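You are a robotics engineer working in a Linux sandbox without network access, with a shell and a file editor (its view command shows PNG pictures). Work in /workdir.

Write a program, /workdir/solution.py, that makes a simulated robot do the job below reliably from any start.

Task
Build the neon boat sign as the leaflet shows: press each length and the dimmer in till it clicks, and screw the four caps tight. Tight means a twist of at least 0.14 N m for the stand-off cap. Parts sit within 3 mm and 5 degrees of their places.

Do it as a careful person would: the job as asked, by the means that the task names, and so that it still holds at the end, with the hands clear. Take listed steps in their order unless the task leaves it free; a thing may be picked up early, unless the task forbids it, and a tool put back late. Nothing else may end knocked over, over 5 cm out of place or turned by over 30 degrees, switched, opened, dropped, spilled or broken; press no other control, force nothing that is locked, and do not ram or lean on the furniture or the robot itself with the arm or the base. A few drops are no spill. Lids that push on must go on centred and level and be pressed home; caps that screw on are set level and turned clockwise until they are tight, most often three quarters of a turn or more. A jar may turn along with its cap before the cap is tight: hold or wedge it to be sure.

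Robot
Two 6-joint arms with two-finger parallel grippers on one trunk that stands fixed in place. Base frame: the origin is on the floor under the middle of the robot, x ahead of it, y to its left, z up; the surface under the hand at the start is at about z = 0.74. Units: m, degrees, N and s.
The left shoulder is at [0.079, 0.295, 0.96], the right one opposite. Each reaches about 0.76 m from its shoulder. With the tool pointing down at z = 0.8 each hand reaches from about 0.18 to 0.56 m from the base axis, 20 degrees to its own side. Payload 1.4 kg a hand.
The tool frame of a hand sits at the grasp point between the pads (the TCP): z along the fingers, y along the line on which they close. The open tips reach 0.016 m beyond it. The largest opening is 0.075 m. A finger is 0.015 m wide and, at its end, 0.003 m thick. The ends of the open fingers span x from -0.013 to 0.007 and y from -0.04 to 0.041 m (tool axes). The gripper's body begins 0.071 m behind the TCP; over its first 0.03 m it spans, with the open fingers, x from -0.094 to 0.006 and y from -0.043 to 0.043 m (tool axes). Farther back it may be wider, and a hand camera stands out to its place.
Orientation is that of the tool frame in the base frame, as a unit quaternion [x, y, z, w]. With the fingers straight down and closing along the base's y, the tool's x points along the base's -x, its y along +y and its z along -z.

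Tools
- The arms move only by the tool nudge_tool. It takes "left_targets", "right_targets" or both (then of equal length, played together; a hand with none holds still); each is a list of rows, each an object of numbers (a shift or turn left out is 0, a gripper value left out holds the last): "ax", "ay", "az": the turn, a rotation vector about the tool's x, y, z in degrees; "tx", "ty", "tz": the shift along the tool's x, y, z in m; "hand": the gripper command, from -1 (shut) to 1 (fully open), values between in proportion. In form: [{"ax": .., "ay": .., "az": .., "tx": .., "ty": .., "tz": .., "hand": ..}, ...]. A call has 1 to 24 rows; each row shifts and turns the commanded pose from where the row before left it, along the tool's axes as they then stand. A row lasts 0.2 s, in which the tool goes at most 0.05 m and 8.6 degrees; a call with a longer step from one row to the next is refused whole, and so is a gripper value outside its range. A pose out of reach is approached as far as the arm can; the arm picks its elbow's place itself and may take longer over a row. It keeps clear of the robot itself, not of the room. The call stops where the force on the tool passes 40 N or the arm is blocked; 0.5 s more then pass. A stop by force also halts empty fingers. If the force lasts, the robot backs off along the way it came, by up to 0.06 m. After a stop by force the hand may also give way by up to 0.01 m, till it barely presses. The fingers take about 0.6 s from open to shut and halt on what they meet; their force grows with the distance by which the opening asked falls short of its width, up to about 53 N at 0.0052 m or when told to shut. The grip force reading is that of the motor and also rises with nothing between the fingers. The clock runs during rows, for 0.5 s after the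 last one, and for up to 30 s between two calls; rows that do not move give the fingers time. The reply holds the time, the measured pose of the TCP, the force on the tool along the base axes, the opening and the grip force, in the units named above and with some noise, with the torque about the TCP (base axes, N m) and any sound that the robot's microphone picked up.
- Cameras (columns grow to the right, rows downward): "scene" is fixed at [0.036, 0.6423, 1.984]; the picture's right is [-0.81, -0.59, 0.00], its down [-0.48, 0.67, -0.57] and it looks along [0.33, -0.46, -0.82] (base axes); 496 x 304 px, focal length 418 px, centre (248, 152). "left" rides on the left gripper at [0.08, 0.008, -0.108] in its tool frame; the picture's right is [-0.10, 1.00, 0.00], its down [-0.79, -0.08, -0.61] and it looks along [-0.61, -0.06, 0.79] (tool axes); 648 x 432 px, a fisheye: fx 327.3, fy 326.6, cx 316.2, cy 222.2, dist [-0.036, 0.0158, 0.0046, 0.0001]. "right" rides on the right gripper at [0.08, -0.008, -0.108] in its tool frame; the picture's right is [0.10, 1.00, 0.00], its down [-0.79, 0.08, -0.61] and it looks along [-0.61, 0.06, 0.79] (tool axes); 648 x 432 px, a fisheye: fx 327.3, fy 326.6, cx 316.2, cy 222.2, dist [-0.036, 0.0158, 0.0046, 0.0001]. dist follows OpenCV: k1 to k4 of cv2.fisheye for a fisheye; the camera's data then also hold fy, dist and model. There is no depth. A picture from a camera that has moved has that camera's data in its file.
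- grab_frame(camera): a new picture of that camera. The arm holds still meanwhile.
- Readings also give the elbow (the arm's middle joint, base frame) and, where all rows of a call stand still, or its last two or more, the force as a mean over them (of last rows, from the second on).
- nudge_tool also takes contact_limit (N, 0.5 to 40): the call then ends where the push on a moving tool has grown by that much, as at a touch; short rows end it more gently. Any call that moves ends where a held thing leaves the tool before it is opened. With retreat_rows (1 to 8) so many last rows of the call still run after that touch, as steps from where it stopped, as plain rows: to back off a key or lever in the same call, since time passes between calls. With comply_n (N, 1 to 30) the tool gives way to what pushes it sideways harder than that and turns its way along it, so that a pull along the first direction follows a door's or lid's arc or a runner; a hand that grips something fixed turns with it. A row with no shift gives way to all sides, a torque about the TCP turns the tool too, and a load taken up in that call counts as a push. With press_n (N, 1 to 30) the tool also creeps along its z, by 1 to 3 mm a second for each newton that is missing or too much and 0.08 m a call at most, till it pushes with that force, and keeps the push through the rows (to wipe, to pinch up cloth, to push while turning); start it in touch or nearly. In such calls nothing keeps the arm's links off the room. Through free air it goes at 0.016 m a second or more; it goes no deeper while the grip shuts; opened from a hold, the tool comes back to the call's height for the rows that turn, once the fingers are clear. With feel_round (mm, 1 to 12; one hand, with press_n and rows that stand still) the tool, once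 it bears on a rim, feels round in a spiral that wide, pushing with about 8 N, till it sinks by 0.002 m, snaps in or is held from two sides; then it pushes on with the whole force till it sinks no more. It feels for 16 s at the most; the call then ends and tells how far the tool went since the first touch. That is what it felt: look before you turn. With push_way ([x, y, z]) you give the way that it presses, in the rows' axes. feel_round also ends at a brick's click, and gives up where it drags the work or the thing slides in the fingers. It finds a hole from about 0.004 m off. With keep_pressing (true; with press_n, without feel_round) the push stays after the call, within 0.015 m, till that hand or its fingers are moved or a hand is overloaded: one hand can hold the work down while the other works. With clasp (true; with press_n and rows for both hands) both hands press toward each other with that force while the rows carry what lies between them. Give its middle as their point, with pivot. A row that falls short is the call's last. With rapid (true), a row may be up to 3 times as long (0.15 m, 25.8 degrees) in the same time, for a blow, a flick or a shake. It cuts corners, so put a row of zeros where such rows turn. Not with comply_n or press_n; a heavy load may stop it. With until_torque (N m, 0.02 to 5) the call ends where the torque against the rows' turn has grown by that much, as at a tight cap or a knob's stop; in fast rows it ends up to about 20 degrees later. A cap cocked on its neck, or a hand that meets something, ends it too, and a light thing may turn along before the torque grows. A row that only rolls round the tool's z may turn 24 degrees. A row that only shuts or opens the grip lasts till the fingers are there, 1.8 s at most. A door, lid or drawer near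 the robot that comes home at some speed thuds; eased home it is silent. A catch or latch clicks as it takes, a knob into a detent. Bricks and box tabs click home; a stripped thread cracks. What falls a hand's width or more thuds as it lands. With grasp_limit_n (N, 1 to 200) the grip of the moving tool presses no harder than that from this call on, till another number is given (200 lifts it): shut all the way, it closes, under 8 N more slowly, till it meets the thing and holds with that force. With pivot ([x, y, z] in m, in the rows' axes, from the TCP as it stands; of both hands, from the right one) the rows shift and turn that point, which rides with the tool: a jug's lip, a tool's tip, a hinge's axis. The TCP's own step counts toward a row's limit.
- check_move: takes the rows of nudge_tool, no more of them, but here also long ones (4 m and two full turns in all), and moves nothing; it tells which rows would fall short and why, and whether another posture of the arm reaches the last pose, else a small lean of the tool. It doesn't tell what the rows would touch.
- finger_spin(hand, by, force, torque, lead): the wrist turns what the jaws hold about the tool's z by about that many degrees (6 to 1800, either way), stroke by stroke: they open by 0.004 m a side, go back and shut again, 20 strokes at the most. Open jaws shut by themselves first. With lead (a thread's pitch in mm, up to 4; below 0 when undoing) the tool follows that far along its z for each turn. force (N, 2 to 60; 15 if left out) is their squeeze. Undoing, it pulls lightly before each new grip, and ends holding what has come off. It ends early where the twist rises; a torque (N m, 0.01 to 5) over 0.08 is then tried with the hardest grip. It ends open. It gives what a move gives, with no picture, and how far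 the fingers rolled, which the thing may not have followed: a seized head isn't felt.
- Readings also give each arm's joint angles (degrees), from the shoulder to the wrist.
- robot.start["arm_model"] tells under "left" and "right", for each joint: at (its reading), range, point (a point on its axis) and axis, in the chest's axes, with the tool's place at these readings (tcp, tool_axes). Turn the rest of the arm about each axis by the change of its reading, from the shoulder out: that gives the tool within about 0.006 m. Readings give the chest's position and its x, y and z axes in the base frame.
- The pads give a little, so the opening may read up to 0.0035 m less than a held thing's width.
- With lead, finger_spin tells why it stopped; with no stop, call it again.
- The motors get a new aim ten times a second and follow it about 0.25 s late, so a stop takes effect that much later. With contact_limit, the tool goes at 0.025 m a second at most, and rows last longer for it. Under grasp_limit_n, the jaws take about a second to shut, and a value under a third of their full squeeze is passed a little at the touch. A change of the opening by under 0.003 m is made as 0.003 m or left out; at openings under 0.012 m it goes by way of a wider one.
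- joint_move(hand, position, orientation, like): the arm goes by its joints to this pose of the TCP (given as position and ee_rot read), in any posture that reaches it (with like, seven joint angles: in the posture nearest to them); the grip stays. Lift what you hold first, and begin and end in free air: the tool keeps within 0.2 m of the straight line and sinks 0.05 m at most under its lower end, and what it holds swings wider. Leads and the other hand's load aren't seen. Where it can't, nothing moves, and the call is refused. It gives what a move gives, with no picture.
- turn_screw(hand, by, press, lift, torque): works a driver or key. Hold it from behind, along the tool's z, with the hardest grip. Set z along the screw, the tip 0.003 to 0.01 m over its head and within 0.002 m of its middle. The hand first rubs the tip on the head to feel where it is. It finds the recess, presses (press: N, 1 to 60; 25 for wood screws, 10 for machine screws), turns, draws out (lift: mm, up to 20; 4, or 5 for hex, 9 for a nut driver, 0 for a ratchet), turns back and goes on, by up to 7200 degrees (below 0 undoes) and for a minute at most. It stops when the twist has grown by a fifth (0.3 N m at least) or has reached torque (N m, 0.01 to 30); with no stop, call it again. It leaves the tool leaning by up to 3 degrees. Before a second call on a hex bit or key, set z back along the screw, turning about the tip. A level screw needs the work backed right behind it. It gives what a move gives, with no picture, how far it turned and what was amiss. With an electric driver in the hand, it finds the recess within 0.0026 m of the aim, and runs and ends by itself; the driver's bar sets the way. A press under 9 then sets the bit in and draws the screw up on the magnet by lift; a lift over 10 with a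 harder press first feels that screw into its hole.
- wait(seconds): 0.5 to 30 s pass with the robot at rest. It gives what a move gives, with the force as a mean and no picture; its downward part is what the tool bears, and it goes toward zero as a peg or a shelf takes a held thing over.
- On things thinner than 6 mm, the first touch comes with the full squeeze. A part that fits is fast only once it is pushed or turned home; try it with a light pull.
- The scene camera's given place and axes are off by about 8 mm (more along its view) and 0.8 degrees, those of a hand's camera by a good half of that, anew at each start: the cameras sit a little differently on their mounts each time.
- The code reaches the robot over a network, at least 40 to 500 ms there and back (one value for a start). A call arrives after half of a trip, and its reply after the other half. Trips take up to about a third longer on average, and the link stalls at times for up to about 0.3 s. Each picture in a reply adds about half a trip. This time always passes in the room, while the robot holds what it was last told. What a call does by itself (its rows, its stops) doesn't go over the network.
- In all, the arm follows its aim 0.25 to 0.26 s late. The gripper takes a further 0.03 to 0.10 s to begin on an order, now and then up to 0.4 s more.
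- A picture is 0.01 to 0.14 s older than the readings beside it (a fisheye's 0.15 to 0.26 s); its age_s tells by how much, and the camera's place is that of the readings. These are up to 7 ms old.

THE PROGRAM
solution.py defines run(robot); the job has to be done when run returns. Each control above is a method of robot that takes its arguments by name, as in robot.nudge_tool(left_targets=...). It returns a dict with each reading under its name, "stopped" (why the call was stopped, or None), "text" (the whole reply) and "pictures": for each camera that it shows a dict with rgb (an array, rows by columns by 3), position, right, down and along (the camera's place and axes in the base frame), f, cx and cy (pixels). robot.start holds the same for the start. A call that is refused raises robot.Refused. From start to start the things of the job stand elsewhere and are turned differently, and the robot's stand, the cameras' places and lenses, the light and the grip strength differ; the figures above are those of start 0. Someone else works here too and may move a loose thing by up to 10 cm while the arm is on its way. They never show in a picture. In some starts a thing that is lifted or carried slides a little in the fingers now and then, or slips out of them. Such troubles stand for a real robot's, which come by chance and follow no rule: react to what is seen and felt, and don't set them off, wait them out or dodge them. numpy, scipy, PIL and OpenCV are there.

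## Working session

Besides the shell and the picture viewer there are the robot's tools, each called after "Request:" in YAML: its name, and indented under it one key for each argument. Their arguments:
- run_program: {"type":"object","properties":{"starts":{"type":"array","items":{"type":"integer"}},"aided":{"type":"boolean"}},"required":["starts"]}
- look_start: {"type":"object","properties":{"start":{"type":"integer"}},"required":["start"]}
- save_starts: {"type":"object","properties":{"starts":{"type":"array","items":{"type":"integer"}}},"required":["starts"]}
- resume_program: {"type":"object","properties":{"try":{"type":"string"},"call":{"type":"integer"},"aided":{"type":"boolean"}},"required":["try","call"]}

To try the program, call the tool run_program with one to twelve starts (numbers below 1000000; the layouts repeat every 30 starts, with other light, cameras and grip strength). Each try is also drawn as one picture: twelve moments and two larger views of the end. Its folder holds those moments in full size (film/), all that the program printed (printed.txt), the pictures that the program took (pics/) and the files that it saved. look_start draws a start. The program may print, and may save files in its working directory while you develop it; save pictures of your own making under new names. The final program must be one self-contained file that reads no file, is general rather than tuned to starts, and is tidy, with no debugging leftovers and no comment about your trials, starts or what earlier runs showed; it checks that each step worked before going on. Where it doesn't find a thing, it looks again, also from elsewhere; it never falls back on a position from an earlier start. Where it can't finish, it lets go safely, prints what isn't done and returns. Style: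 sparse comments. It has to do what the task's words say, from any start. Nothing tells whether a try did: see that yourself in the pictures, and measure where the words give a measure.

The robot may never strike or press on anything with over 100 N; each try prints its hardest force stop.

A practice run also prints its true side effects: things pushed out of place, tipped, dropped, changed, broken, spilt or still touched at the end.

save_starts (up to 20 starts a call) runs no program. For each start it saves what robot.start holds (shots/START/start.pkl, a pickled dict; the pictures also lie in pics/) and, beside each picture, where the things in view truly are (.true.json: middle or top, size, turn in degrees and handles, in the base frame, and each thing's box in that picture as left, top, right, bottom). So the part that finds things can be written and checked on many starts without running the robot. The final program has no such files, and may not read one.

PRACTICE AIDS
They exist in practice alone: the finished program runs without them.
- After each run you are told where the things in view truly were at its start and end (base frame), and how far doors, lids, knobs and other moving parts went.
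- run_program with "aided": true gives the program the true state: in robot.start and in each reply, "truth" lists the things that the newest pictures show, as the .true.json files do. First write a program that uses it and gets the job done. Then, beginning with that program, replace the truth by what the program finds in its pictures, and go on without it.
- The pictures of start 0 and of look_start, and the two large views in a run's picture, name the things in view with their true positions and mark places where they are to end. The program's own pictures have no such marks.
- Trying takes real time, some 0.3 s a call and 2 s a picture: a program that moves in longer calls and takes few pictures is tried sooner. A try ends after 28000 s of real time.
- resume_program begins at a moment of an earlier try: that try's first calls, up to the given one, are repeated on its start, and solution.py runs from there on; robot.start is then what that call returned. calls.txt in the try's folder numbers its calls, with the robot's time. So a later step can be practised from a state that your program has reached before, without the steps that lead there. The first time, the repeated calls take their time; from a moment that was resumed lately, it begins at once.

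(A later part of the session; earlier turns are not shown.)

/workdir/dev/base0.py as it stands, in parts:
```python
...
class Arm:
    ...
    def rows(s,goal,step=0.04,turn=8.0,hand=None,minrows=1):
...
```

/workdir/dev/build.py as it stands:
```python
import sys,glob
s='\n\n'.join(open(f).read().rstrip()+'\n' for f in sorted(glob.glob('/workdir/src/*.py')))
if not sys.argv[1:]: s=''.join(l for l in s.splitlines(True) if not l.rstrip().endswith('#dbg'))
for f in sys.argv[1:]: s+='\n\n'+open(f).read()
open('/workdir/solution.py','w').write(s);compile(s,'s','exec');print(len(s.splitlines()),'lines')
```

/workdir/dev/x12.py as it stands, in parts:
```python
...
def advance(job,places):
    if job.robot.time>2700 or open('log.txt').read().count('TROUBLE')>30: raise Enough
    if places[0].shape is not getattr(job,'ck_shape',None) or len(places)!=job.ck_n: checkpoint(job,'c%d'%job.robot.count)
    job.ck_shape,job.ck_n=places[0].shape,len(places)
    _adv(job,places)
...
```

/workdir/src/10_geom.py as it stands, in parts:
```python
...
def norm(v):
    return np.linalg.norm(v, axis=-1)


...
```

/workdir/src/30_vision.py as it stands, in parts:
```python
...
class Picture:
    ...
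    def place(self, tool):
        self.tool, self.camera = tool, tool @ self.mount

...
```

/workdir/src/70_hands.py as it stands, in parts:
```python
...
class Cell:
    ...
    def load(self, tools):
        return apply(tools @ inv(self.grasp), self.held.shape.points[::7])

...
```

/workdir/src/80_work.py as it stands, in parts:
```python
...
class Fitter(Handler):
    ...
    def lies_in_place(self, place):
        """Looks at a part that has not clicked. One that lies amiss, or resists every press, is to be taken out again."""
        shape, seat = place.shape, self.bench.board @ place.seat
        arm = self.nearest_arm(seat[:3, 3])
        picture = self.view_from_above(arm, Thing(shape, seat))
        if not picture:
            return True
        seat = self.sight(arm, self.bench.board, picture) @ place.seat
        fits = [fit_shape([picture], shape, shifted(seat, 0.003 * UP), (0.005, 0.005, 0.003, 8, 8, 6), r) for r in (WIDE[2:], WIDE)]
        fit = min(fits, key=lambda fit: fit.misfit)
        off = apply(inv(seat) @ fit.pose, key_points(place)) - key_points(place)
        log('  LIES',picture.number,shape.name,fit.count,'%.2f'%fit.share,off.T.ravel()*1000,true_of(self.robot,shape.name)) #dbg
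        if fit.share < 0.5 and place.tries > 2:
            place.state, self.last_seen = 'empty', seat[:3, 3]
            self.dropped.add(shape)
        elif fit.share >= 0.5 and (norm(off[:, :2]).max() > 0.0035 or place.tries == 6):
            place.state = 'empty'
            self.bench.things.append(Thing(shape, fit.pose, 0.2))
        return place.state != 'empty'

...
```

```bash
cd /workdir; grep -E "^(MOVE|TROUBLE|TOP|LOST|END|CAP|INSPECT)" runs/026_start28/log.txt | awk '{t=""; for(i=1;i<=NF;i++) if($i=="t") t=$(i+1); k=""; if($1=="MOVE"){for(i=1;i<=NF;i++) if($i=="cost") k=$(i+2)}; printf "%s %s %s %s | ", $1,$2,k,t}'; echo; grep -E "stroke|cap miss" runs/026_start28/log.txt | head -24 | cut -c1-170 | sed 's/  */ /g'; python3 - <<'E'
import pickle
S,C=pickle.load(open('/workdir/runs/026_start28/calls.pkl','rb'))
print(len(S),len(C))
import collections
last=0;rows=collections.Counter();T=collections.Counter();N=collections.Counter()
for c,name,k,r in C:
    t=r.get('time_s')
    N[name]+=1
    if t is None: continue
    n=len(k.get('left_targets') or k.get('right_targets') or [])
    rows[name]+=n;T[name]+=t-last;last=t
print(N,rows,T)
E
```

```text
MOVE wave seat 100.2 | TROUBLE the   | MOVE wave seat 188.3 | TROUBLE the   | MOVE wave seat 219.8 | MOVE wave seat 274.6 | MOVE hull carry 328.9 | MOVE hull seat 368.2 | MOVE deck roll 434.4 | MOVE deck seat 457.4 | MOVE mast carry 513.6 | MOVE mast roll 564.2 | MOVE mast seat 585.5 | MOVE pennant roll 645.9 | MOVE pennant seat 670.6 | MOVE jib carry 714.9 | MOVE jib seat 753.6 | MOVE mainsail seat 800.2 | MOVE horizon roll 871.7 | TROUBLE the   | MOVE horizon roll 901.4 | MOVE horizon seat 929.7 | TROUBLE the   | MOVE horizon seat 957.8 | TROUBLE the   | MOVE horizon seat 985.5 | MOVE sun seat 1043.8 | MOVE long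 roll 1102.7 | MOVE long seat 1125.2 | MOVE short roll 1175.8 | MOVE short seat 1199.6 | MOVE gull seat 1248.5 | MOVE gull seat 1318.1 | MOVE dimmer seat 1373.6 | TROUBLE the   | MOVE dimmer carry 1391.7 | MOVE dimmer seat 1434.7 | MOVE cap seat 1501.5 | CAP right  1538.9 | MOVE cap seat 1772.0 | CAP right  1851.1 | MOVE cap seat 2055.1 | CAP left  2137.6 | TROUBLE the   | CAP left  2226.9 | MOVE cap seat 2393.1 | CAP left  2453.6 | INSPECT [[   | END 2706.7   | 
CAP right [-0.16 -0.12] stroke 142.5 tilt 0 open 0.038000000000000006 t 1538.9 call 679
 cap miss [-0.25 -1.53 3.1 ] [ 0.5 0.21 -0.03]
 stroke 142 False sum 0 pic 186 h 2.2 (0.98) w 23.9 M [-0.06, 0.03, 0.12] board [376.22 -27.77] 98.2 t 1568.3
 cap miss [4.24 0.75 3.88] [-1.29 -0. -0.08]
 stroke 142 False sum 142 pic 187 h 1.9 (1.00) w 23.9 M [0.06, -0.1, 0.07] board [376.59 -27.74] 98.2 t 1595.0
 cap miss [ 2.31 -0.43 1.92] [ 2.31 -0.43 1.92]
 stroke 142 False sum 284 pic 188 h 1.5 (1.00) w 23.6 M [-0.15, 0.11, 0.15] board [376.72 -27.76] 98.1 t 1620.5
 cap miss [2.25 0.24 4. ] [-0.48 0.66 0.72]
 stroke 142 False sum 426 pic 189 h 1.0 (1.00) w 23.6 M [-0.05, 0.14, 0.09] board [376.68 -27.73] 98.2 t 1646.6
 cap miss [ 0.2 -0.72 3.63] [-0.8 -0.06 0.46]
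 stroke 142 False sum 568 pic 190 h 0.7 (1.00) w 23.9 M [0.01, 0.11, 0.11] board [376.57 -27.95] 98.3 t 1673.0
 cap miss [-0.79 -0.59 1.19] [-0.79 -0.59 1.19]
 stroke 142 False sum 710 pic 191 h 0.5 (1.00) w 23.9 M [0.06, 0.07, 0.1] board [376.78 -27.88] 98.2 t 1693.9
 cap miss [ 0.99 -0.53 4.16] [-1.21 -2.24 -2.44]
 stroke 142 False sum 852 pic 192 h -0.0 (1.00) w 23.6 M [-0.07, 0.13, 0.08] board [376.65 -27.96] 98.2 t 1723.9
 cap miss [5.99 0.35 3.42] [-1.11 -1.65 0.58]
 stroke 85 True sum 994 pic 193 h -0.6 (1.00) w 23.9 M [0.0, -0.09, -0.23] board [376.63 -27.85] 98.2 t 1745.5
 cap miss [4.72 1.41 4.01] [-1.15 -1.27 -3.34]
 stroke 24 True sum 1079 pic 194 h -0.8 (1.00) w 23.6 M [-0.03, -0.04, -0.2] board [377.72 -27.4 ] 98.2 t 1765.1
CAP right [-0.16 0.12] stroke 142.5 tilt 0 open 0.038000000000000006 t 1851.1 call 805
 cap miss [ 1.8 1.32 -0.24] [ 1.8 1.32 -0.24]
 stroke 142 False sum 0 pic 209 h 2.6 (1.00) w 23.9 M [0.0, 0.17, 0.06] board [375.53 -28.02] 98.2 t 1870.4
 cap miss [ 0.69 -0.67 -1.03] [ 0.69 -0.67 -1.03]
 stroke 143 False sum 142 pic 210 h 2.2 (1.00) w 23.6 M [0.02, -0.02, 0.07] board [375.75 -28.63] 98.1 t 1894.3
262 1145
Counter({'nudge_tool': 853, 'grab_frame': 262, 'joint_move': 30}) Counter({'nudge_tool': 5776, 'joint_move': 0}) Counter({'nudge_tool': 2663.399999999999, 'joint_move': 43.30000000000035})
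```

```bash
cd /workdir; python3 - <<'E'
from dev.sub import sub
sub('/workdir/src/80_work.py',"(norm(off[:, :2]).max() > 0.0035 or place.tries == 6)","(norm(off[:, :2]).max() > 0.0035 or place.tries == (4 if off[:, 2].mean() > 0.003 else 6))")
sub('/workdir/dev/x12.py',"job.robot.time>2700","job.robot.time>2850")
E
python3 dev/build.py dev/harness.py dev/x12.py
```

```text
2630 lines
```

Request:
run_program:
  starts: [53,54,55,57,59,32,33,36,40,42,48,51]
  aided: true

```text
start 53: the program ran to its end; ended at 2345 s after 1091 calls; force stops 0; side effects: none; picture: runs/032_start53/film.png
truly, at the start (base frame, m): sign backboard middle [0.396, -0.002, 0.758], turned -91.0 degrees; neon wave middle [0.216, -0.169, 0.748], turned -93.0 degrees; neon wave middle [0.311, -0.291, 0.748], turned -88.0 degrees; neon hull middle [0.299, 0.319, 0.748], turned -88.0 degrees; neon deck line middle [0.348, 0.293, 0.748], turned -90.0 degrees; neon mast middle [0.529, 0.4, 0.746], turned -3.0 degrees; neon pennant middle [0.236, 0.258, 0.746], turned -175.0 degrees; neon mainsail middle [0.442, 0.299, 0.748], turned -95.0 degrees; neon jib middle [0.241, 0.501, 0.748], turned -12.0 degrees; neon sun middle [0.257, -0.536, 0.748], turned 62.0 degrees; neon horizon middle [0.545, -0.332, 0.746], turned -39.0 degrees; long neon gleam middle [0.45, 0.419, 0.746], turned -63.0 degrees; short neon gleam middle [0.552, 0.527, 0.746], turned 19.0 degrees; neon gull middle [0.216, -0.409, 0.748], turned 159.0 degrees; neon gull middle [0.42, -0.296, 0.748], turned 33.0 degrees; dimmer middle [0.232, 0.392, 0.75], turned -167.0 degrees
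truly, at the end (base frame, m): sign backboard middle [0.392, -0.005, 0.758], turned -92.0 degrees; neon wave middle [0.286, 0.069, 0.776], turned -92.0 degrees; neon wave middle [0.281, -0.071, 0.776], turned 88.0 degrees; neon hull middle [0.334, 0.057, 0.776], turned -92.0 degrees; neon deck line middle [0.353, 0.057, 0.776], turned 88.0 degrees; neon mast middle [0.442, 0.054, 0.776], turned 88.0 degrees; neon pennant middle [0.505, 0.017, 0.776], turned 88.0 degrees; neon mainsail middle [0.428, -0.003, 0.776], turned -92.0 degrees; neon jib middle [0.426, 0.108, 0.776], turned -92.0 degrees; neon sun middle [0.406, -0.113, 0.776], turned -92.0 degrees; neon horizon middle [0.366, -0.112, 0.776], turned 88.0 degrees; long neon gleam middle [0.338, -0.111, 0.776], turned -92.0 degrees; short neon gleam middle [0.31, -0.11, 0.776], turned 89.0 degrees; neon gull middle [0.49, -0.06, 0.776], turned -91.0 degrees; neon gull middle [0.463, -0.119, 0.776], turned -91.0 degrees; dimmer middle [0.455, 0.143, 0.779], turned 88.0 degrees
The sign is built.

start 54: the program ran to its end; ended at 2024 s after 1182 calls; force stops 1, the hardest at 40 N; side effects: none; picture: runs/032_start54/film.png
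truly, at the start (base frame, m): sign backboard middle [0.415, -0.131, 0.758], turned -88.0 degrees; neon wave middle [0.385, -0.623, 0.748], turned 27.0 degrees; neon wave middle [0.23, -0.187, 0.748], turned 84.0 degrees; neon hull middle [0.288, 0.168, 0.748], turned -78.0 degrees; neon deck line middle [0.586, 0.401, 0.746], turned 59.0 degrees; neon mast middle [0.357, 0.17, 0.746], turned -176.0 degrees; neon pennant middle [0.36, 0.425, 0.746], turned 71.0 degrees; neon mainsail middle [0.446, 0.134, 0.748], turned -80.0 degrees; neon jib middle [0.586, 0.26, 0.748], turned 176.0 degrees; neon sun middle [0.442, -0.495, 0.748], turned 155.0 degrees; neon horizon middle [0.454, -0.379, 0.746], turned 22.0 degrees; long neon gleam middle [0.574, 0.172, 0.746], turned -23.0 degrees; short neon gleam middle [0.29, 0.325, 0.746], turned 38.0 degrees; neon gull middle [0.64, -0.406, 0.748], turned 66.0 degrees; neon gull middle [0.2, -0.49, 0.748], turned -99.0 degrees; dimmer middle [0.385, 0.311, 0.75], turned -89.0 degrees
truly, at the end (base frame, m): sign backboard middle [0.412, -0.133, 0.758], turned -89.0 degrees; neon wave middle [0.302, -0.066, 0.776], turned -89.0 degrees; neon wave middle [0.306, -0.206, 0.776], turned -89.0 degrees; neon hull middle [0.35, -0.075, 0.776], turned -89.0 degrees; neon deck line middle [0.369, -0.074, 0.776], turned -89.0 degrees; neon mast middle [0.458, -0.072, 0.776], turned -88.0 degrees; neon pennant middle [0.524, -0.105, 0.776], turned -87.0 degrees; neon mainsail middle [0.448, -0.13, 0.776], turned -89.0 degrees; neon jib middle [0.44, -0.019, 0.776], turned -89.0 degrees; neon sun middle [0.433, -0.241, 0.776], turned -89.0 degrees; neon horizon middle [0.392, -0.242, 0.776], turned 91.0 degrees; long neon gleam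 middle [0.364, -0.242, 0.776], turned -89.0 degrees; short neon gleam middle [0.336, -0.243, 0.776], turned -88.0 degrees; neon gull middle [0.489, -0.243, 0.776], turned -89.0 degrees; neon gull middle [0.514, -0.183, 0.776], turned -89.0 degrees; dimmer middle [0.466, 0.018, 0.779], turned -89.0 degrees
Not done: cap

start 55: the program ran to its end; ended at 2256 s after 1114 calls; force stops 0; side effects: none; picture: runs/032_start55/film.png
truly, at the start (base frame, m): sign backboard middle [0.445, 0.0, 0.758], turned -90.0 degrees; neon wave middle [0.28, -0.123, 0.748], turned -91.0 degrees; neon wave middle [0.341, -0.276, 0.748], turned -95.0 degrees; neon hull middle [0.283, 0.336, 0.748], turned -86.0 degrees; neon deck line middle [0.419, 0.271, 0.748], turned -78.0 degrees; neon mast middle [0.46, 0.349, 0.748], turned 0.0 degrees; neon pennant middle [0.439, 0.519, 0.746], turned 139.0 degrees; neon mainsail middle [0.528, 0.52, 0.748], turned 10.0 degrees; neon jib middle [0.536, 0.367, 0.748], turned 179.0 degrees; neon sun middle [0.467, -0.254, 0.748], turned -91.0 degrees; neon horizon middle [0.483, -0.466, 0.746], turned -72.0 degrees; long neon gleam middle [0.385, 0.44, 0.746], turned 116.0 degrees; short neon gleam middle [0.473, 0.234, 0.746], turned 113.0 degrees; neon gull middle [0.392, -0.459, 0.748], turned 0.0 degrees; neon gull middle [0.465, -0.36, 0.748], turned 11.0 degrees; dimmer middle [0.624, 0.309, 0.75], turned 29.0 degrees
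truly, at the end (base frame, m): sign backboard middle [0.442, 0.0, 0.758], turned -90.0 degrees; neon wave middle [0.334, 0.069, 0.776], turned -89.0 degrees; neon wave middle [0.335, -0.071, 0.776], turned 91.0 degrees; neon hull middle [0.382, 0.06, 0.776], turned -90.0 degrees; neon deck line middle [0.401, 0.06, 0.776], turned -90.0 degrees; neon mast middle [0.49, 0.061, 0.776], turned -89.0 degrees; neon pennant middle [0.555, 0.026, 0.776], turned 94.0 degrees; neon mainsail middle [0.478, 0.003, 0.776], turned -90.0 degrees; neon jib middle [0.472, 0.114, 0.776], turned -90.0 degrees; neon sun middle [0.461, -0.108, 0.776], turned -90.0 degrees; neon horizon middle [0.421, -0.108, 0.776], turned 90.0 degrees; long neon gleam middle [0.393, -0.108, 0.776], turned 90.0 degrees; short neon gleam middle [0.365, -0.108, 0.776], turned 92.0 degrees; neon gull middle [0.543, -0.051, 0.776], turned -89.0 degrees; neon gull middle [0.518, -0.111, 0.776], turned -89.0 degrees; dimmer middle [0.499, 0.151, 0.779], turned 92.0 degrees
The sign is built.

start 57: the program ran to its end; ended at 2072 s after 1176 calls; force stops 0; side effects: none; picture: runs/032_start57/film.png
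truly, at the start (base frame, m): sign backboard middle [0.436, -0.118, 0.758], turned -94.0 degrees; neon wave middle [0.231, -0.318, 0.748], turned -74.0 degrees; neon wave middle [0.353, -0.65, 0.748], turned 64.0 degrees; neon hull middle [0.24, 0.182, 0.748], turned -85.0 degrees; neon deck line middle [0.327, 0.325, 0.746], turned 48.0 degrees; neon mast middle [0.363, 0.188, 0.748], turned 15.0 degrees; neon pennant middle [0.365, 0.412, 0.746], turned -167.0 degrees; neon mainsail middle [0.501, 0.161, 0.748], turned -91.0 degrees; neon jib middle [0.478, 0.267, 0.748], turned -91.0 degrees; neon sun middle [0.352, -0.361, 0.748], turned -18.0 degrees; neon horizon middle [0.309, -0.482, 0.746], turned 137.0 degrees; long neon gleam middle [0.619, 0.304, 0.746], turned -62.0 degrees; short neon gleam middle [0.427, 0.328, 0.746], turned 9.0 degrees; neon gull middle [0.451, -0.447, 0.748], turned -27.0 degrees; neon gull middle [0.618, -0.577, 0.748], turned 120.0 degrees; dimmer middle [0.552, 0.391, 0.75], turned -59.0 degrees
truly, at the end (base frame, m): sign backboard middle [0.435, -0.119, 0.758], turned -94.0 degrees; neon wave middle [0.331, -0.042, 0.776], turned 87.0 degrees; neon wave middle [0.323, -0.182, 0.776], turned 87.0 degrees; neon hull middle [0.379, -0.055, 0.776], turned -94.0 degrees; neon deck line middle [0.398, -0.056, 0.776], turned -94.0 degrees; neon mast middle [0.487, -0.062, 0.776], turned -93.0 degrees; neon pennant middle [0.549, -0.101, 0.776], turned -93.0 degrees; neon mainsail middle [0.471, -0.118, 0.776], turned -94.0 degrees; neon jib middle [0.473, -0.007, 0.776], turned -94.0 degrees; neon sun middle [0.447, -0.228, 0.776], turned -93.0 degrees; neon horizon middle [0.406, -0.225, 0.776], turned -94.0 degrees; long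 neon gleam middle [0.378, -0.223, 0.776], turned 87.0 degrees; short neon gleam middle [0.35, -0.222, 0.776], turned -93.0 degrees; neon gull middle [0.502, -0.235, 0.776], turned -93.0 degrees; neon gull middle [0.532, -0.177, 0.776], turned -93.0 degrees; dimmer middle [0.502, 0.028, 0.779], turned -93.0 degrees
The sign is built.

start 59: the program ran to its end; ended at 2768 s after 1366 calls; force stops 0; side effects: none; picture: runs/032_start59/film.png
truly, at the start (base frame, m): sign backboard middle [0.475, -0.005, 0.758], turned -91.0 degrees; neon wave middle [0.29, -0.177, 0.748], turned -81.0 degrees; neon wave middle [0.364, -0.267, 0.748], turned -70.0 degrees; neon hull middle [0.345, 0.346, 0.748], turned -92.0 degrees; neon deck line middle [0.283, 0.151, 0.746], turned 121.0 degrees; neon mast middle [0.43, 0.499, 0.746], turned 28.0 degrees; neon pennant middle [0.277, 0.404, 0.746], turned -66.0 degrees; neon mainsail middle [0.685, 0.295, 0.748], turned -3.0 degrees; neon jib middle [0.55, 0.303, 0.748], turned 68.0 degrees; neon sun middle [0.46, -0.268, 0.748], turned -86.0 degrees; neon horizon middle [0.282, -0.452, 0.746], turned 67.0 degrees; long neon gleam middle [0.341, 0.535, 0.746], turned 32.0 degrees; short neon gleam middle [0.468, 0.389, 0.746], turned -19.0 degrees; neon gull middle [0.57, -0.27, 0.748], turned -118.0 degrees; neon gull middle [0.566, -0.37, 0.748], turned -90.0 degrees; dimmer middle [0.507, 0.469, 0.75], turned -31.0 degrees
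truly, at the end (base frame, m): sign backboard middle [0.474, -0.003, 0.758], turned -90.0 degrees; neon wave middle [0.366, 0.068, 0.776], turned 89.0 degrees; neon wave middle [0.365, -0.072, 0.776], turned 90.0 degrees; neon hull middle [0.414, 0.057, 0.776], turned -90.0 degrees; neon deck line middle [0.433, 0.057, 0.776], turned 90.0 degrees; neon mast middle [0.522, 0.056, 0.776], turned -90.0 degrees; neon pennant middle [0.587, 0.021, 0.776], turned -91.0 degrees; neon mainsail middle [0.509, -0.001, 0.776], turned -90.0 degrees; neon jib middle [0.505, 0.11, 0.776], turned -90.0 degrees; neon sun middle [0.491, -0.111, 0.776], turned -91.0 degrees; neon horizon middle [0.451, -0.111, 0.776], turned -90.0 degrees; long neon gleam middle [0.423, -0.111, 0.776], turned -90.0 degrees; short neon gleam middle [0.395, -0.111, 0.776], turned -90.0 degrees; neon gull middle [0.547, -0.116, 0.776], turned -91.0 degrees; neon gull middle [0.574, -0.056, 0.776], turned -90.0 degrees; dimmer middle [0.533, 0.146, 0.779], turned -89.0 degrees
The sign is built.

start 32: the program ran to its end; ended at 1780 s after 1039 calls; force stops 0; side effects: none; picture: runs/032_start32/film.png
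truly, at the start (base frame, m): sign backboard middle [0.394, -0.061, 0.758], turned -97.0 degrees; neon wave middle [0.265, -0.332, 0.748], turned -85.0 degrees; neon wave middle [0.303, -0.433, 0.748], turned -6.0 degrees; neon hull middle [0.223, 0.265, 0.748], turned -121.0 degrees; neon deck line middle [0.619, 0.309, 0.746], turned 92.0 degrees; neon mast middle [0.319, 0.245, 0.748], turned 5.0 degrees; neon pennant middle [0.345, 0.435, 0.746], turned 99.0 degrees; neon mainsail middle [0.416, 0.206, 0.748], turned -82.0 degrees; neon jib middle [0.427, 0.309, 0.748], turned -97.0 degrees; neon sun middle [0.506, -0.613, 0.748], turned -46.0 degrees; neon horizon middle [0.384, -0.354, 0.746], turned 26.0 degrees; long neon gleam middle [0.513, 0.312, 0.746], turned -78.0 degrees; short neon gleam middle [0.501, 0.416, 0.746], turned 54.0 degrees; neon gull middle [0.385, -0.543, 0.748], turned 1.0 degrees; neon gull middle [0.306, -0.55, 0.748], turned -57.0 degrees; dimmer middle [0.27, 0.451, 0.75], turned -162.0 degrees
truly, at the end (base frame, m): sign backboard middle [0.393, -0.06, 0.758], turned -97.0 degrees; neon wave middle [0.294, 0.022, 0.776], turned 84.0 degrees; neon wave middle [0.278, -0.117, 0.776], turned 84.0 degrees; neon hull middle [0.34, 0.007, 0.776], turned -96.0 degrees; neon deck line middle [0.359, 0.004, 0.776], turned 83.0 degrees; neon mast middle [0.448, -0.006, 0.776], turned 84.0 degrees; neon pennant middle [0.508, -0.048, 0.776], turned -97.0 degrees; neon mainsail middle [0.429, -0.061, 0.776], turned -96.0 degrees; neon jib middle [0.437, 0.049, 0.776], turned -97.0 degrees; neon sun middle [0.399, -0.169, 0.776], turned -97.0 degrees; neon horizon middle [0.359, -0.165, 0.776], turned 84.0 degrees; long neon gleam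 middle [0.331, -0.162, 0.776], turned -96.0 degrees; short neon gleam middle [0.303, -0.158, 0.776], turned -96.0 degrees; neon gull middle [0.454, -0.18, 0.776], turned -96.0 degrees; neon gull middle [0.487, -0.123, 0.776], turned -97.0 degrees; dimmer middle [0.468, 0.082, 0.779], turned 82.0 degrees
The sign is built.

start 33: the program ran to its end; ended at 1874 s after 1053 calls; force stops 0; side effects: none; picture: runs/032_start33/film.png
truly, at the start (base frame, m): sign backboard middle [0.412, -0.203, 0.758], turned -92.0 degrees; neon wave middle [0.219, -0.389, 0.748], turned 97.0 degrees; neon wave middle [0.311, -0.489, 0.748], turned -106.0 degrees; neon hull middle [0.251, 0.13, 0.748], turned -86.0 degrees; neon deck line middle [0.553, 0.2, 0.746], turned 25.0 degrees; neon mast middle [0.311, 0.115, 0.748], turned -4.0 degrees; neon pennant middle [0.307, 0.285, 0.746], turned 29.0 degrees; neon mainsail middle [0.41, 0.055, 0.748], turned -87.0 degrees; neon jib middle [0.608, 0.074, 0.748], turned 1.0 degrees; neon sun middle [0.401, -0.475, 0.748], turned -66.0 degrees; neon horizon middle [0.322, -0.646, 0.746], turned -22.0 degrees; long neon gleam middle [0.515, 0.295, 0.746], turned -53.0 degrees; short neon gleam middle [0.423, 0.251, 0.746], turned 123.0 degrees; neon gull middle [0.216, -0.572, 0.748], turned -145.0 degrees; neon gull middle [0.429, -0.604, 0.748], turned 108.0 degrees; dimmer middle [0.36, 0.264, 0.75], turned -176.0 degrees
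truly, at the end (base frame, m): sign backboard middle [0.406, -0.201, 0.758], turned -92.0 degrees; neon wave middle [0.299, -0.129, 0.776], turned -92.0 degrees; neon wave middle [0.296, -0.268, 0.776], turned -92.0 degrees; neon hull middle [0.347, -0.14, 0.776], turned -91.0 degrees; neon deck line middle [0.366, -0.14, 0.776], turned -92.0 degrees; neon mast middle [0.455, -0.143, 0.776], turned -91.0 degrees; neon pennant middle [0.519, -0.179, 0.776], turned -92.0 degrees; neon mainsail middle [0.442, -0.2, 0.776], turned -92.0 degrees; neon jib middle [0.439, -0.089, 0.776], turned -92.0 degrees; neon sun middle [0.421, -0.31, 0.776], turned -91.0 degrees; neon horizon middle [0.381, -0.309, 0.776], turned 89.0 degrees; long neon gleam middle [0.353, -0.308, 0.776], turned -91.0 degrees; short neon gleam middle [0.325, -0.307, 0.776], turned 90.0 degrees; neon gull middle [0.505, -0.256, 0.776], turned -91.0 degrees; neon gull middle [0.477, -0.315, 0.776], turned -91.0 degrees; dimmer middle [0.468, -0.053, 0.779], turned -93.0 degrees
The sign is built.

start 36: the program ran to its end; ended at 1957 s after 1076 calls; force stops 0; side effects: none; picture: runs/032_start36/film.png
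truly, at the start (base frame, m): sign backboard middle [0.455, 0.001, 0.758], turned -90.0 degrees; neon wave middle [0.439, -0.438, 0.748], turned -171.0 degrees; neon wave middle [0.344, -0.292, 0.748], turned -93.0 degrees; neon hull middle [0.31, 0.298, 0.748], turned -91.0 degrees; neon deck line middle [0.266, 0.004, 0.746], turned -118.0 degrees; neon mast middle [0.516, 0.264, 0.746], turned -119.0 degrees; neon pennant middle [0.361, 0.487, 0.746], turned 113.0 degrees; neon mainsail middle [0.669, 0.306, 0.748], turned -133.0 degrees; neon jib middle [0.509, 0.396, 0.748], turned 87.0 degrees; neon sun middle [0.626, -0.342, 0.748], turned -86.0 degrees; neon horizon middle [0.426, -0.34, 0.746], turned -49.0 degrees; long neon gleam middle [0.412, 0.464, 0.746], turned -90.0 degrees; short neon gleam middle [0.613, 0.55, 0.746], turned 170.0 degrees; neon gull middle [0.526, -0.359, 0.748], turned -166.0 degrees; neon gull middle [0.289, -0.521, 0.748], turned -55.0 degrees; dimmer middle [0.384, 0.343, 0.75], turned 118.0 degrees
truly, at the end (base frame, m): sign backboard middle [0.452, 0.003, 0.758], turned -90.0 degrees; neon wave middle [0.343, 0.072, 0.776], turned -90.0 degrees; neon wave middle [0.345, -0.068, 0.776], turned 91.0 degrees; neon hull middle [0.392, 0.062, 0.776], turned -90.0 degrees; neon deck line middle [0.411, 0.062, 0.776], turned -89.0 degrees; neon mast middle [0.5, 0.063, 0.776], turned 90.0 degrees; neon pennant middle [0.565, 0.028, 0.776], turned 92.0 degrees; neon mainsail middle [0.488, 0.006, 0.776], turned -90.0 degrees; neon jib middle [0.482, 0.116, 0.776], turned -90.0 degrees; neon sun middle [0.471, -0.105, 0.776], turned -90.0 degrees; neon horizon middle [0.431, -0.106, 0.776], turned 90.0 degrees; long neon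 gleam middle [0.403, -0.106, 0.776], turned 91.0 degrees; short neon gleam middle [0.375, -0.106, 0.776], turned 91.0 degrees; neon gull middle [0.553, -0.049, 0.776], turned -89.0 degrees; neon gull middle [0.528, -0.109, 0.776], turned -89.0 degrees; dimmer middle [0.509, 0.153, 0.779], turned 90.0 degrees
The sign is built.

start 40: the program ran to its end; ended at 2680 s after 1174 calls; force stops 0; side effects: none; picture: runs/032_start40/film.png
truly, at the start (base frame, m): sign backboard middle [0.487, -0.135, 0.758], turned -89.0 degrees; neon wave middle [0.285, -0.404, 0.748], turned -86.0 degrees; neon wave middle [0.684, -0.569, 0.748], turned 27.0 degrees; neon hull middle [0.294, 0.05, 0.748], turned -86.0 degrees; neon deck line middle [0.477, 0.347, 0.746], turned -34.0 degrees; neon mast middle [0.388, 0.132, 0.748], turned -3.0 degrees; neon pennant middle [0.284, 0.347, 0.746], turned 118.0 degrees; neon mainsail middle [0.699, 0.147, 0.748], turned -143.0 degrees; neon jib middle [0.504, 0.168, 0.748], turned -70.0 degrees; neon sun middle [0.388, -0.612, 0.748], turned -120.0 degrees; neon horizon middle [0.495, -0.418, 0.746], turned 72.0 degrees; long neon gleam middle [0.721, 0.263, 0.746], turned -25.0 degrees; short neon gleam middle [0.387, 0.253, 0.746], turned -83.0 degrees; neon gull middle [0.568, -0.59, 0.748], turned -150.0 degrees; neon gull middle [0.42, -0.47, 0.748], turned 68.0 degrees; dimmer middle [0.356, 0.392, 0.75], turned 75.0 degrees
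truly, at the end (base frame, m): sign backboard middle [0.48, -0.133, 0.758], turned -88.0 degrees; neon wave middle [0.37, -0.067, 0.776], turned 91.0 degrees; neon wave middle [0.375, -0.207, 0.776], turned -89.0 degrees; neon hull middle [0.419, -0.075, 0.776], turned -88.0 degrees; neon deck line middle [0.438, -0.075, 0.776], turned -88.0 degrees; neon mast middle [0.527, -0.072, 0.776], turned -88.0 degrees; neon pennant middle [0.593, -0.105, 0.776], turned -86.0 degrees; neon mainsail middle [0.516, -0.13, 0.776], turned -88.0 degrees; neon jib middle [0.508, -0.019, 0.776], turned -88.0 degrees; neon sun middle [0.502, -0.241, 0.776], turned -88.0 degrees; neon horizon middle [0.462, -0.242, 0.776], turned 92.0 degrees; long neon gleam middle [0.434, -0.243, 0.776], turned -88.0 degrees; short neon gleam middle [0.406, -0.244, 0.776], turned -87.0 degrees; neon gull middle [0.583, -0.182, 0.776], turned -87.0 degrees; neon gull middle [0.558, -0.243, 0.776], turned -87.0 degrees; dimmer middle [0.534, 0.018, 0.779], turned 91.0 degrees
The sign is built.

start 42: the program ran to its end; ended at 2068 s after 1105 calls; force stops 0; side effects: none; picture: runs/032_start42/film.png
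truly, at the start (base frame, m): sign backboard middle [0.483, 0.054, 0.758], turned -93.0 degrees; neon wave middle [0.522, -0.346, 0.748], turned 80.0 degrees; neon wave middle [0.347, -0.353, 0.748], turned 172.0 degrees; neon hull middle [0.285, 0.309, 0.748], turned -86.0 degrees; neon deck line middle [0.294, 0.027, 0.746], turned -66.0 degrees; neon mast middle [0.373, 0.355, 0.748], turned 18.0 degrees; neon pennant middle [0.284, 0.156, 0.746], turned 128.0 degrees; neon mainsail middle [0.471, 0.354, 0.748], turned -171.0 degrees; neon jib middle [0.621, 0.32, 0.748], turned 4.0 degrees; neon sun middle [0.523, -0.214, 0.748], turned -71.0 degrees; neon horizon middle [0.679, -0.26, 0.746], turned 9.0 degrees; long neon gleam middle [0.29, 0.547, 0.746], turned 155.0 degrees; short neon gleam middle [0.635, 0.464, 0.746], turned -132.0 degrees; neon gull middle [0.378, -0.182, 0.748], turned -68.0 degrees; neon gull middle [0.616, -0.189, 0.748], turned 97.0 degrees; dimmer middle [0.469, 0.618, 0.75], turned -162.0 degrees
truly, at the end (base frame, m): sign backboard middle [0.475, 0.055, 0.758], turned -92.0 degrees; neon wave middle [0.37, 0.129, 0.776], turned -92.0 degrees; neon wave middle [0.365, -0.011, 0.776], turned -92.0 degrees; neon hull middle [0.417, 0.117, 0.776], turned -92.0 degrees; neon deck line middle [0.436, 0.116, 0.776], turned -92.0 degrees; neon mast middle [0.525, 0.113, 0.776], turned 88.0 degrees; neon pennant middle [0.589, 0.076, 0.776], turned 88.0 degrees; neon mainsail middle [0.511, 0.057, 0.776], turned -92.0 degrees; neon jib middle [0.51, 0.167, 0.776], turned -92.0 degrees; neon sun middle [0.49, -0.054, 0.776], turned -92.0 degrees; neon horizon middle [0.45, -0.052, 0.776], turned 88.0 degrees; long neon gleam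 middle [0.422, -0.051, 0.776], turned 88.0 degrees; short neon gleam middle [0.394, -0.05, 0.776], turned 89.0 degrees; neon gull middle [0.574, 0.0, 0.776], turned -92.0 degrees; neon gull middle [0.546, -0.059, 0.776], turned -91.0 degrees; dimmer middle [0.539, 0.203, 0.779], turned 88.0 degrees
The sign is built.

start 48: the program ran to its end; ended at 1754 s after 1034 calls; force stops 1, the hardest at 40 N; side effects: none; picture: runs/032_start48/film.png
truly, at the start (base frame, m): sign backboard middle [0.37, -0.05, 0.758], turned -90.0 degrees; neon wave middle [0.291, -0.294, 0.748], turned 170.0 degrees; neon wave middle [0.566, -0.482, 0.748], turned -46.0 degrees; neon hull middle [0.258, 0.241, 0.748], turned -77.0 degrees; neon deck line middle [0.252, 0.438, 0.746], turned 80.0 degrees; neon mast middle [0.35, 0.231, 0.746], turned -15.0 degrees; neon pennant middle [0.527, 0.333, 0.746], turned 127.0 degrees; neon mainsail middle [0.479, 0.203, 0.748], turned -83.0 degrees; neon jib middle [0.454, 0.318, 0.748], turned 179.0 degrees; neon sun middle [0.464, -0.302, 0.748], turned 131.0 degrees; neon horizon middle [0.561, -0.262, 0.746], turned -97.0 degrees; long neon gleam middle [0.637, 0.384, 0.746], turned 125.0 degrees; short neon gleam middle [0.369, 0.372, 0.746], turned -44.0 degrees; neon gull middle [0.395, -0.468, 0.748], turned -104.0 degrees; neon gull middle [0.355, -0.364, 0.748], turned 22.0 degrees; dimmer middle [0.326, 0.459, 0.75], turned 39.0 degrees
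truly, at the end (base frame, m): sign backboard middle [0.368, -0.051, 0.758], turned -91.0 degrees; neon wave middle [0.261, 0.021, 0.776], turned -90.0 degrees; neon wave middle [0.258, -0.119, 0.776], turned 89.0 degrees; neon hull middle [0.309, 0.01, 0.776], turned -91.0 degrees; neon deck line middle [0.328, 0.01, 0.776], turned -91.0 degrees; neon mast middle [0.417, 0.008, 0.776], turned -91.0 degrees; neon pennant middle [0.481, -0.028, 0.776], turned 90.0 degrees; neon mainsail middle [0.403, -0.049, 0.776], turned -91.0 degrees; neon jib middle [0.4, 0.062, 0.776], turned -91.0 degrees; neon sun middle [0.384, -0.159, 0.776], turned -91.0 degrees; neon horizon middle [0.344, -0.159, 0.776], turned 89.0 degrees; long neon gleam middle [0.316, -0.158, 0.776], turned 89.0 degrees; short neon gleam middle [0.288, -0.158, 0.776], turned -90.0 degrees; neon gull middle [0.467, -0.105, 0.776], turned -91.0 degrees; neon gull middle [0.44, -0.164, 0.776], turned -92.0 degrees; dimmer middle [0.428, 0.098, 0.779], turned 89.0 degrees
The sign is built.

start 51: the program ran to its end; ended at 2864 s after 1880 calls; force stops 0; side effects: none; picture: runs/032_start51/film.png
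truly, at the start (base frame, m): sign backboard middle [0.395, 0.1, 0.758], turned -90.0 degrees; neon wave middle [0.27, -0.2, 0.748], turned -126.0 degrees; neon wave middle [0.549, -0.4, 0.748], turned 23.0 degrees; neon hull middle [0.231, 0.406, 0.748], turned -83.0 degrees; neon deck line middle [0.576, 0.086, 0.746], turned 82.0 degrees; neon mast middle [0.33, 0.444, 0.748], turned -3.0 degrees; neon pennant middle [0.372, 0.48, 0.746], turned -55.0 degrees; neon mainsail middle [0.451, 0.349, 0.748], turned -103.0 degrees; neon jib middle [0.587, 0.358, 0.748], turned -53.0 degrees; neon sun middle [0.538, -0.249, 0.748], turned 178.0 degrees; neon horizon middle [0.416, -0.411, 0.746], turned -47.0 degrees; long neon gleam middle [0.45, 0.49, 0.746], turned 135.0 degrees; short neon gleam middle [0.313, 0.335, 0.746], turned 49.0 degrees; neon gull middle [0.447, -0.29, 0.748], turned -52.0 degrees; neon gull middle [0.211, -0.063, 0.748], turned 148.0 degrees; dimmer middle [0.316, 0.574, 0.75], turned -135.0 degrees
truly, at the end (base frame, m): sign backboard middle [0.389, 0.096, 0.758], turned -92.0 degrees; neon wave middle [0.284, 0.17, 0.776], turned -91.0 degrees; neon wave middle [0.279, 0.03, 0.776], turned 89.0 degrees; neon hull middle [0.331, 0.158, 0.776], turned -92.0 degrees; neon deck line middle [0.35, 0.158, 0.776], turned 88.0 degrees; neon mast middle [0.439, 0.155, 0.776], turned -92.0 degrees; neon pennant middle [0.503, 0.118, 0.776], turned -92.0 degrees; neon mainsail middle [0.425, 0.098, 0.776], turned -92.0 degrees; neon jib middle [0.424, 0.209, 0.776], turned -93.0 degrees; neon sun middle [0.404, -0.012, 0.776], turned -93.0 degrees; neon horizon middle [0.364, -0.011, 0.776], turned 88.0 degrees; long neon gleam middle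 [0.336, -0.01, 0.776], turned 88.0 degrees; short neon gleam middle [0.308, -0.009, 0.776], turned -93.0 degrees; neon gull middle [0.488, 0.041, 0.776], turned -92.0 degrees; neon gull middle [0.46, -0.018, 0.776], turned -92.0 degrees; dimmer middle [0.452, 0.244, 0.779], turned -93.0 degrees
py);log('END',spy.time,spy.count)
                                                                       ~~~~^^^^^
  File "solution.py", line 2546, in run
    job.build()
    ~~~~~~~~~^^
  File "solution.py", line 2537, in build
    self.fill(step)
    ~~~~~~~~~^^^^^^
  File "solution.py", line 2508, in fill
    self.advance(unfilled)
    ~~~~~~~~~~~~^^^^^^^^^^
  File "solution.py", line 2618, in advance
    if job.robot.time>2850 or open('log.txt').read().count('TROUBLE')>30: raise Enough
                                                                          ^^^^^^^^^^^^
<run_path>.Enough
```

```bash
cd /workdir; for s in 53 54 55 57 59 32 33 36 40 42 48 51; do echo "== $s"; grep -E "^(TROUBLE|LOST|Trace)" runs/032_start$s/log.txt | cut -c9-70 | sed 's/^the //' | uniq -c | awk '{$1=$1};1' | tr '\n' '|'; echo; done
```

```text
== 53
1 deck line has moved|1 deck line does not lie where it was seen|1 mainsail does not click|2 short gleam rests on another side than expected|
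== 54
1 mast does not lie in its place|1 pennant does not lie where it was seen|1 long gleam does not lie where it was seen|8 fingers have missed the cap|1 cap has moved|1 cap can be found within reach|
== 55
1 wave does not go into its place|
== 57
1 deck line does not lie where it was seen|1 long gleam does not go into its place|
== 59
1 pennant rests on another side than expected|2 horizon rests on another side than expected|1 cap does not go onto its stud|2 fingers do not get round the cap|
== 32
1 wave has moved|1 wave does not lie where it was seen|2 pennant rests on another side than expected|1 stopped in row 5 (right hand): the held thing left the tool; t|
== 33
2 mainsail does not click|
== 36
1 stopped in row 1 (right hand): the held thing left the tool; t|1 something is in the way of the cap|
== 40
1 deck line rests on another side than expected|1 pennant rests on another side than expected|1 long gleam has moved|
== 42
1 hull has moved|1 hull does not lie where it was seen|1 horizon rests on another side than expected|
== 48
1 deck line rests on another side than expected|1 jib does not lie where it was seen|1 horizon rests on another side than expected|1 fingers do not get round the horizon|2 long gleam does not lie where it was seen|2 long gleam has moved|1 stopped in row 4 (left hand): the force on the tool passed its|
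== 51
2 mainsail does not click|1 long gleam rests on another side than expected|1 fingers do not get round the cap|1 stopped in row 5 (left hand): the held thing left the tool; th|7 cap does not go onto its stud|1 stopped in row 5 (left hand): the held thing left the tool; th|1 cap does not go onto its stud|1 stopped in row 5 (left hand): the held thing left the tool; th|1 cap does not go onto its stud|1 k (most recent call last):|
```

```bash
cd /workdir; awk '/^MOVE cap/{p=1} p' runs/032_start54/log.txt | grep -vE "stroke|cap miss|  board |checkpoint|UNSETT" | cut -c1-190 | sed 's/  */ /g' | grep -n "" | sed -n '1,400p' | awk '/MOVE cap/{n++} n>=1' | grep -E "MOVE|TROUBLE|CAP|grip miss|spot|close|search|LOST|#" | head -70
```

```text
1:MOVE cap right cost 0.2 seat None from [ 0.27 -0.36 0.74] to [ 0.16 -0.12] hold [-0.37 0.41 18.5 ] tilt 0 t 1024.8 call 697
4: spot 196 cap 48 1.00 sd 1.0 [ 0.94 0.78 0.57 0. 0.01 -0. ]
5: close 31 0.65 [-0.58 0.53 -0.28 -0.01 -0.01 0. ] open 0.045 z 0.3
6: grip miss [-0.2 0.14 0.13 -0.16 0.27 -0.66]
15: #776 nudge_tool: stopped in row 13 (right hand): the torque grew by the amount asked; the commanded pose is now the measured one
16: #783 nudge_tool: stopped in row 3 (right hand): the torque grew by the amount asked; the commanded pose is now the measured one
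17:MOVE cap right cost 0.9 seat None from [ 0.25 -0.43 0.74] to [0.16 0.12] hold [ 1.22 -0.54 18.99] tilt 15 t 1221.1 call 787
20: spot 211 cap 48 1.00 sd 0.4 [ 0.21 -0.13 0.48 0. -0.01 -0. ]
21: close 38 0.79 [-0.68 0.11 1.05 -0. 0. 0. ] open 0.045 z 1.5
22: grip miss [ 0.23 0.07 0.04 -0.03 -0.06 -0.35]
31: #874 nudge_tool: stopped in row 12 (right hand): the torque grew by the amount asked; the commanded pose is now the measured one
32: #882 nudge_tool: stopped in row 3 (right hand): the torque grew by the amount asked; the commanded pose is now the measured one
33:MOVE cap right cost 0.9 seat None from [ 0.55 -0.61 0.74] to [-0.16 0.12] hold [-3.3 2.4 19.56] tilt 24 t 1435.8 call 886
36: spot 228 cap 43 0.90 sd 2.0 [ 1.14 -1.44 0.32 -0.01 -0.03 0. ]
37: close 37 0.77 [ 0.21 0.64 -2.01 -0.15 -0.05 -0. ] open 0.045 z -1.7
38: grip miss [ 4.71 -2.27 1.12 -1.26 -0.65 0.35]
48:TROUBLE the fingers have missed the cap 
49:TROUBLE the fingers have missed the cap 
50:TROUBLE the fingers have missed the cap 
51:TROUBLE the fingers have missed the cap 
52:TROUBLE the fingers have missed the cap 
53:TROUBLE the fingers have missed the cap 
54:TROUBLE the fingers have missed the cap 
55:TROUBLE the fingers have missed the cap 
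56:MOVE cap right cost 0.5 seat None from [ 0.48 -0.63 0.74] to [-0.16 -0.12] hold [-3.3 2.4 19.56] tilt 24 t 1744.7 call 1048
59: spot 245 cap 45 0.94 sd 2.0 [-1.52 -0.31 0.56 -0.01 0. 0. ]
60: close 44 0.92 [ 0.32 1.08 -0.62 -0.07 -0.12 0. ] open 0.045 z -0.1
61: grip miss [ 0.69 -0.78 1.26 -0.24 0.06 0.09]
70: #1133 nudge_tool: stopped in row 13 (left hand): the torque grew by the amount asked; the commanded pose is now the measured one
71: #1141 nudge_tool: stopped in row 3 (left hand): the torque grew by the amount asked; the commanded pose is now the measured one
74: search 264 [ 0.48 -0.63] [] []
75: search 265 [ 0.48 -0.63] [] []
76: search 266 [ 0.48 -0.63] [] []
77: search 267 [ 0.46 -0.63] [] []
78: search 268 [ 0.64 -0.63] [] []
79: search 269 [ 0.46 -0.45] [] []
80: search 270 [ 0.28 -0.63] [] []
81: search 271 [ 0.64 -0.45] [] []
82: search 272 [ 0.28 -0.45] [('cap', array([ 0.55, -0.26, 0.77]))] []
83:MOVE cap right cost 8.4 carry [ 0.54 -0.38] from [ 0.55 -0.26 0.77] to [-0.16 0.12] hold [-7.82 1.91 18.81] tilt 53 t 1999.9 call 1172
86: spot 273 cap 48 0.92 sd 9.2 [28.3 -3.87 0.83 4.67 21.62 0.1 ]
87:TROUBLE the cap has moved 
88: search 274 [ 0.58 -0.26] [('cap', array([ 0.58, -0.26, 0.75]))] []
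89: search 275 [ 0.58 -0.26] [('cap', array([ 0.58, -0.26, 0.75]))] []
90: search 276 [ 0.58 -0.26] [('cap', array([ 0.58, -0.26, 0.75]))] []
91:LOST no cap can be found within reach
```

```bash
cd /workdir; awk '/^MOVE cap/{p=1} p' runs/032_start51/log.txt | grep -E "MOVE|TROUBLE|CAP|along|SLID|LOST" | cut -c1-170 | sed 's/  */ /g' | awk '/^ along/{printf "(%s,%s,%s)",$2,$4,$6; next} {print "\n"$0}' | grep -v '^$' | head -70
```

```text
MOVE cap right cost 0.1 seat None from [ 0.5 -0.2 0.74] to [0.16 0.12] hold [-2.18 -0.46 19.4 ] tilt 12 t 1007.1 call 617
(-0.6,-0.3,2.7)
CAP right [0.16 0.12] stroke 142.5 tilt 12 open 0.046 t 1039.2 call 638
MOVE cap right cost 0.1 seat None from [ 0.43 -0.23 0.74] to [ 0.16 -0.12] hold [-0.54 -0.12 18.5 ] tilt 0 t 1237.1 call 731
(3.0,-1.0,9.0)(-0.4,0.3,3.3)
CAP left [ 0.16 -0.12] stroke 142.5 tilt 0 open 0.034 t 1268.1 call 754
TROUBLE the fingers do not get round the cap 
CAP right [ 0.16 -0.12] stroke 142.5 tilt 0 open 0.034 t 1335.3 call 791
MOVE cap right cost 4.6 carry [ 0.34 -0.12] from [ 0.6 -0.33 0.74] to [-0.16 0.12] hold [-3.73 -1.66 19.56] tilt 24 t 1499.6 call 860
MOVE cap left cost 0.3 seat None from [ 0.34 -0.12 0.74] to [-0.16 -0.12] hold [-1.11 1.93 19.4 ] tilt 12 t 1524.5 call 876
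TROUBLE stopped in row 5 (left hand): the held thing left the tool; the commanded pose is now the measured one 
MOVE cap right cost 3.5 seat None from [ 0.29 -0.33 0.74] to [-0.16 -0.12] hold [-0.69 6.53 18.51] tilt 41 t 1545.7 call 887
(-0.3,-0.1,6.7)(-0.1,1.2,7.1)(-2.0,-0.5,7.0)(0.5,-0.5,2.0)
CAP left [-0.16 -0.12] stroke 142.5 tilt 0 open 0.042 t 1614.3 call 934
MOVE cap left cost 0.4 seat None from [ 0.36 -0.12 0.74] to [-0.16 0.12] hold [-3.99 0.85 19.56] tilt 24 t 1801.9 call 1007
(-0.0,-1.0,5.2)(2.3,-1.0,6.9)(1.0,-0.2,7.0)(3.4,-0.8,6.9)(2.8,0.2,7.0)(1.6,-1.9,6.9)(-0.9,-0.9,6.8)(2.9,0.8,7.5)(-0.1,-2.4,6.7)(3.2,0.0,6.8)(1.0,-0.1,6.8)(3.6,-1.1,6.9)
TROUBLE the cap does not go onto its stud 
MOVE cap left cost 0.1 seat None from [0.56 0.32 0.74] to [-0.16 0.12] hold [-1.8 -1.31 19.4 ] tilt 12 t 1934.7 call 1111
(-1.0,-1.2,5.8)(1.2,-1.3,7.5)(-1.8,-0.6,6.2)(2.7,0.9,6.8)(-0.5,0.5,7.0)(-0.2,-0.4,8.3)(-1.9,-1.0,6.0)(4.7,0.4,8.1)(-0.3,-2.9,5.8)(3.5,0.4,7.0)(-1.2,1.0,6.5)(5.0,-2.7,7.2)
TROUBLE the cap does not go onto its stud 
MOVE cap left cost 0.4 seat None from [0.48 0.34 0.74] to [-0.16 0.12] hold [-0.23 -2.21 19.4 ] tilt 12 t 2050.6 call 1208
(-0.6,-0.4,8.3)(-0.7,-0.9,7.1)(-0.5,-0.6,5.8)(2.9,-0.1,8.1)(-0.7,0.9,5.7)(2.3,-0.7,8.4)(-2.6,-0.2,7.0)(3.3,0.3,6.8)(-3.2,-1.6,7.2)(0.7,1.0,6.8)(-2.0,1.4,5.8)(4.1,-2.2,7.3)
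TROUBLE the cap does not go onto its stud 
MOVE cap left cost 0.7 seat None from [0.48 0.34 0.74] to [-0.16 0.12] hold [ 0.23 2.21 19.4 ] tilt 12 t 2170.0 call 1305
(2.1,-1.4,6.8)(-1.5,-0.2,6.8)(-2.4,0.0,7.0)(2.0,0.3,8.3)(0.0,0.9,6.9)(1.9,-2.1,6.0)(-0.6,0.2,8.0)(2.7,0.1,6.9)(-2.8,-1.9,7.3)(2.8,0.9,5.6)(0.1,0.4,7.1)(2.5,-1.8,8.0)
TROUBLE the cap does not go onto its stud 
MOVE cap left cost 0.8 seat None from [0.46 0.34 0.74] to [-0.16 0.12] hold [-0.55 0. 18.5 ] tilt 0 t 2288.4 call 1401
(0.1,0.7,9.7)(-0.5,-0.8,7.0)(-2.2,0.3,7.5)(1.7,-0.8,7.3)(-0.2,0.7,7.2)(-0.2,-1.2,7.1)(-3.2,-0.6,7.0)(2.9,0.3,8.0)(-2.3,-2.4,6.8)(1.5,1.0,7.5)(-1.5,0.9,6.9)(2.7,-2.2,7.1)
TROUBLE the cap does not go onto its stud 
MOVE cap left cost 1.1 seat None from [0.44 0.34 0.74] to [-0.16 0.12] hold [-0.45 0.33 18.5 ] tilt 0 t 2395.0 call 1489
(0.6,1.1,9.9)(-1.3,1.1,7.1)(-0.6,-0.6,7.1)(1.1,-0.8,7.1)(-0.2,2.0,7.6)(-0.7,-2.3,6.5)(-3.7,-0.4,7.0)(0.3,2.3,7.7)(-2.0,-2.5,6.9)(1.6,1.1,7.6)(-2.4,0.4,6.3)(2.0,-1.0,7.9)
TROUBLE the cap does not go onto its stud 
MOVE cap left cost 1.2 seat None from [0.42 0.34 0.74] to [-0.16 0.12] hold [-1.11 -1.93 19.4 ] tilt 12 t 2511.9 call 1587
(2.2,-0.3,7.2)(-0.4,0.1,7.0)(-1.2,-0.1,7.0)(2.8,0.6,7.0)(-0.4,1.5,6.9)(-0.3,-1.0,7.1)(-2.4,0.6,7.0)(2.9,0.1,7.1)(-2.1,-1.0,7.1)(3.3,0.6,7.8)(-2.9,1.2,6.8)(1.0,-2.3,7.2)
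TROUBLE the cap does not go onto its stud 
MOVE cap left cost 1.1 seat None from [0.51 0.39 0.74] to [-0.16 0.12] hold [ 0.69 -2.12 19.4 ] tilt 12 t 2621.8 call 1680
TROUBLE stopped in row 5 (left hand): the held thing left the tool; the commanded pose is now the measured one 
MOVE cap left cost 1.5 seat None from [0.51 0.39 0.74] to [-0.16 0.12] hold [-5.02 -2.24 19.19] tilt 33 t 2639.6 call 1692
(2.0,-0.1,6.5)(2.5,-1.0,6.9)(0.3,1.7,7.9)(2.2,-1.8,6.4)(2.2,0.2,6.9)(1.6,-0.3,7.5)(0.6,0.0,7.0)(2.4,-0.8,7.3)(1.6,-1.5,6.4)(1.9,1.1,7.3)(-0.6,-0.3,7.1)(1.4,-1.5,7.1)
TROUBLE the cap does not go onto its stud 
MOVE cap left cost 1.6 seat None from [0.51 0.34 0.74] to [-0.16 0.12] hold [-3.68 4.09 19.19] tilt 33 t 2747.7 call 1784
TROUBLE stopped in row 5 (left hand): the held thing left the tool; the commanded pose is now the measured one 
MOVE cap left cost 1.7 seat None from [0.52 0.34 0.74] to [-0.16 0.12] hold [ 0.14 -1.33 18.99] tilt 15 t 2765.4 call 1796
(0.3,0.3,7.4)(-1.1,-0.7,7.5)(-1.3,-0.6,7.2)(1.8,-0.1,7.1)(-0.4,0.8,6.8)(-0.5,-1.5,7.4)(-3.7,-0.6,6.8)(2.4,-0.4,7.1)(-2.6,-2.3,7.0)(0.3,0.4,6.8)(-3.5,1.5,6.9)(0.7,-2.1,7.2)
TROUBLE the cap does not go onto its stud 
 if job.robot.time>2850 or open('log.txt').read().count('TROUBLE')>30: raise Enough
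```

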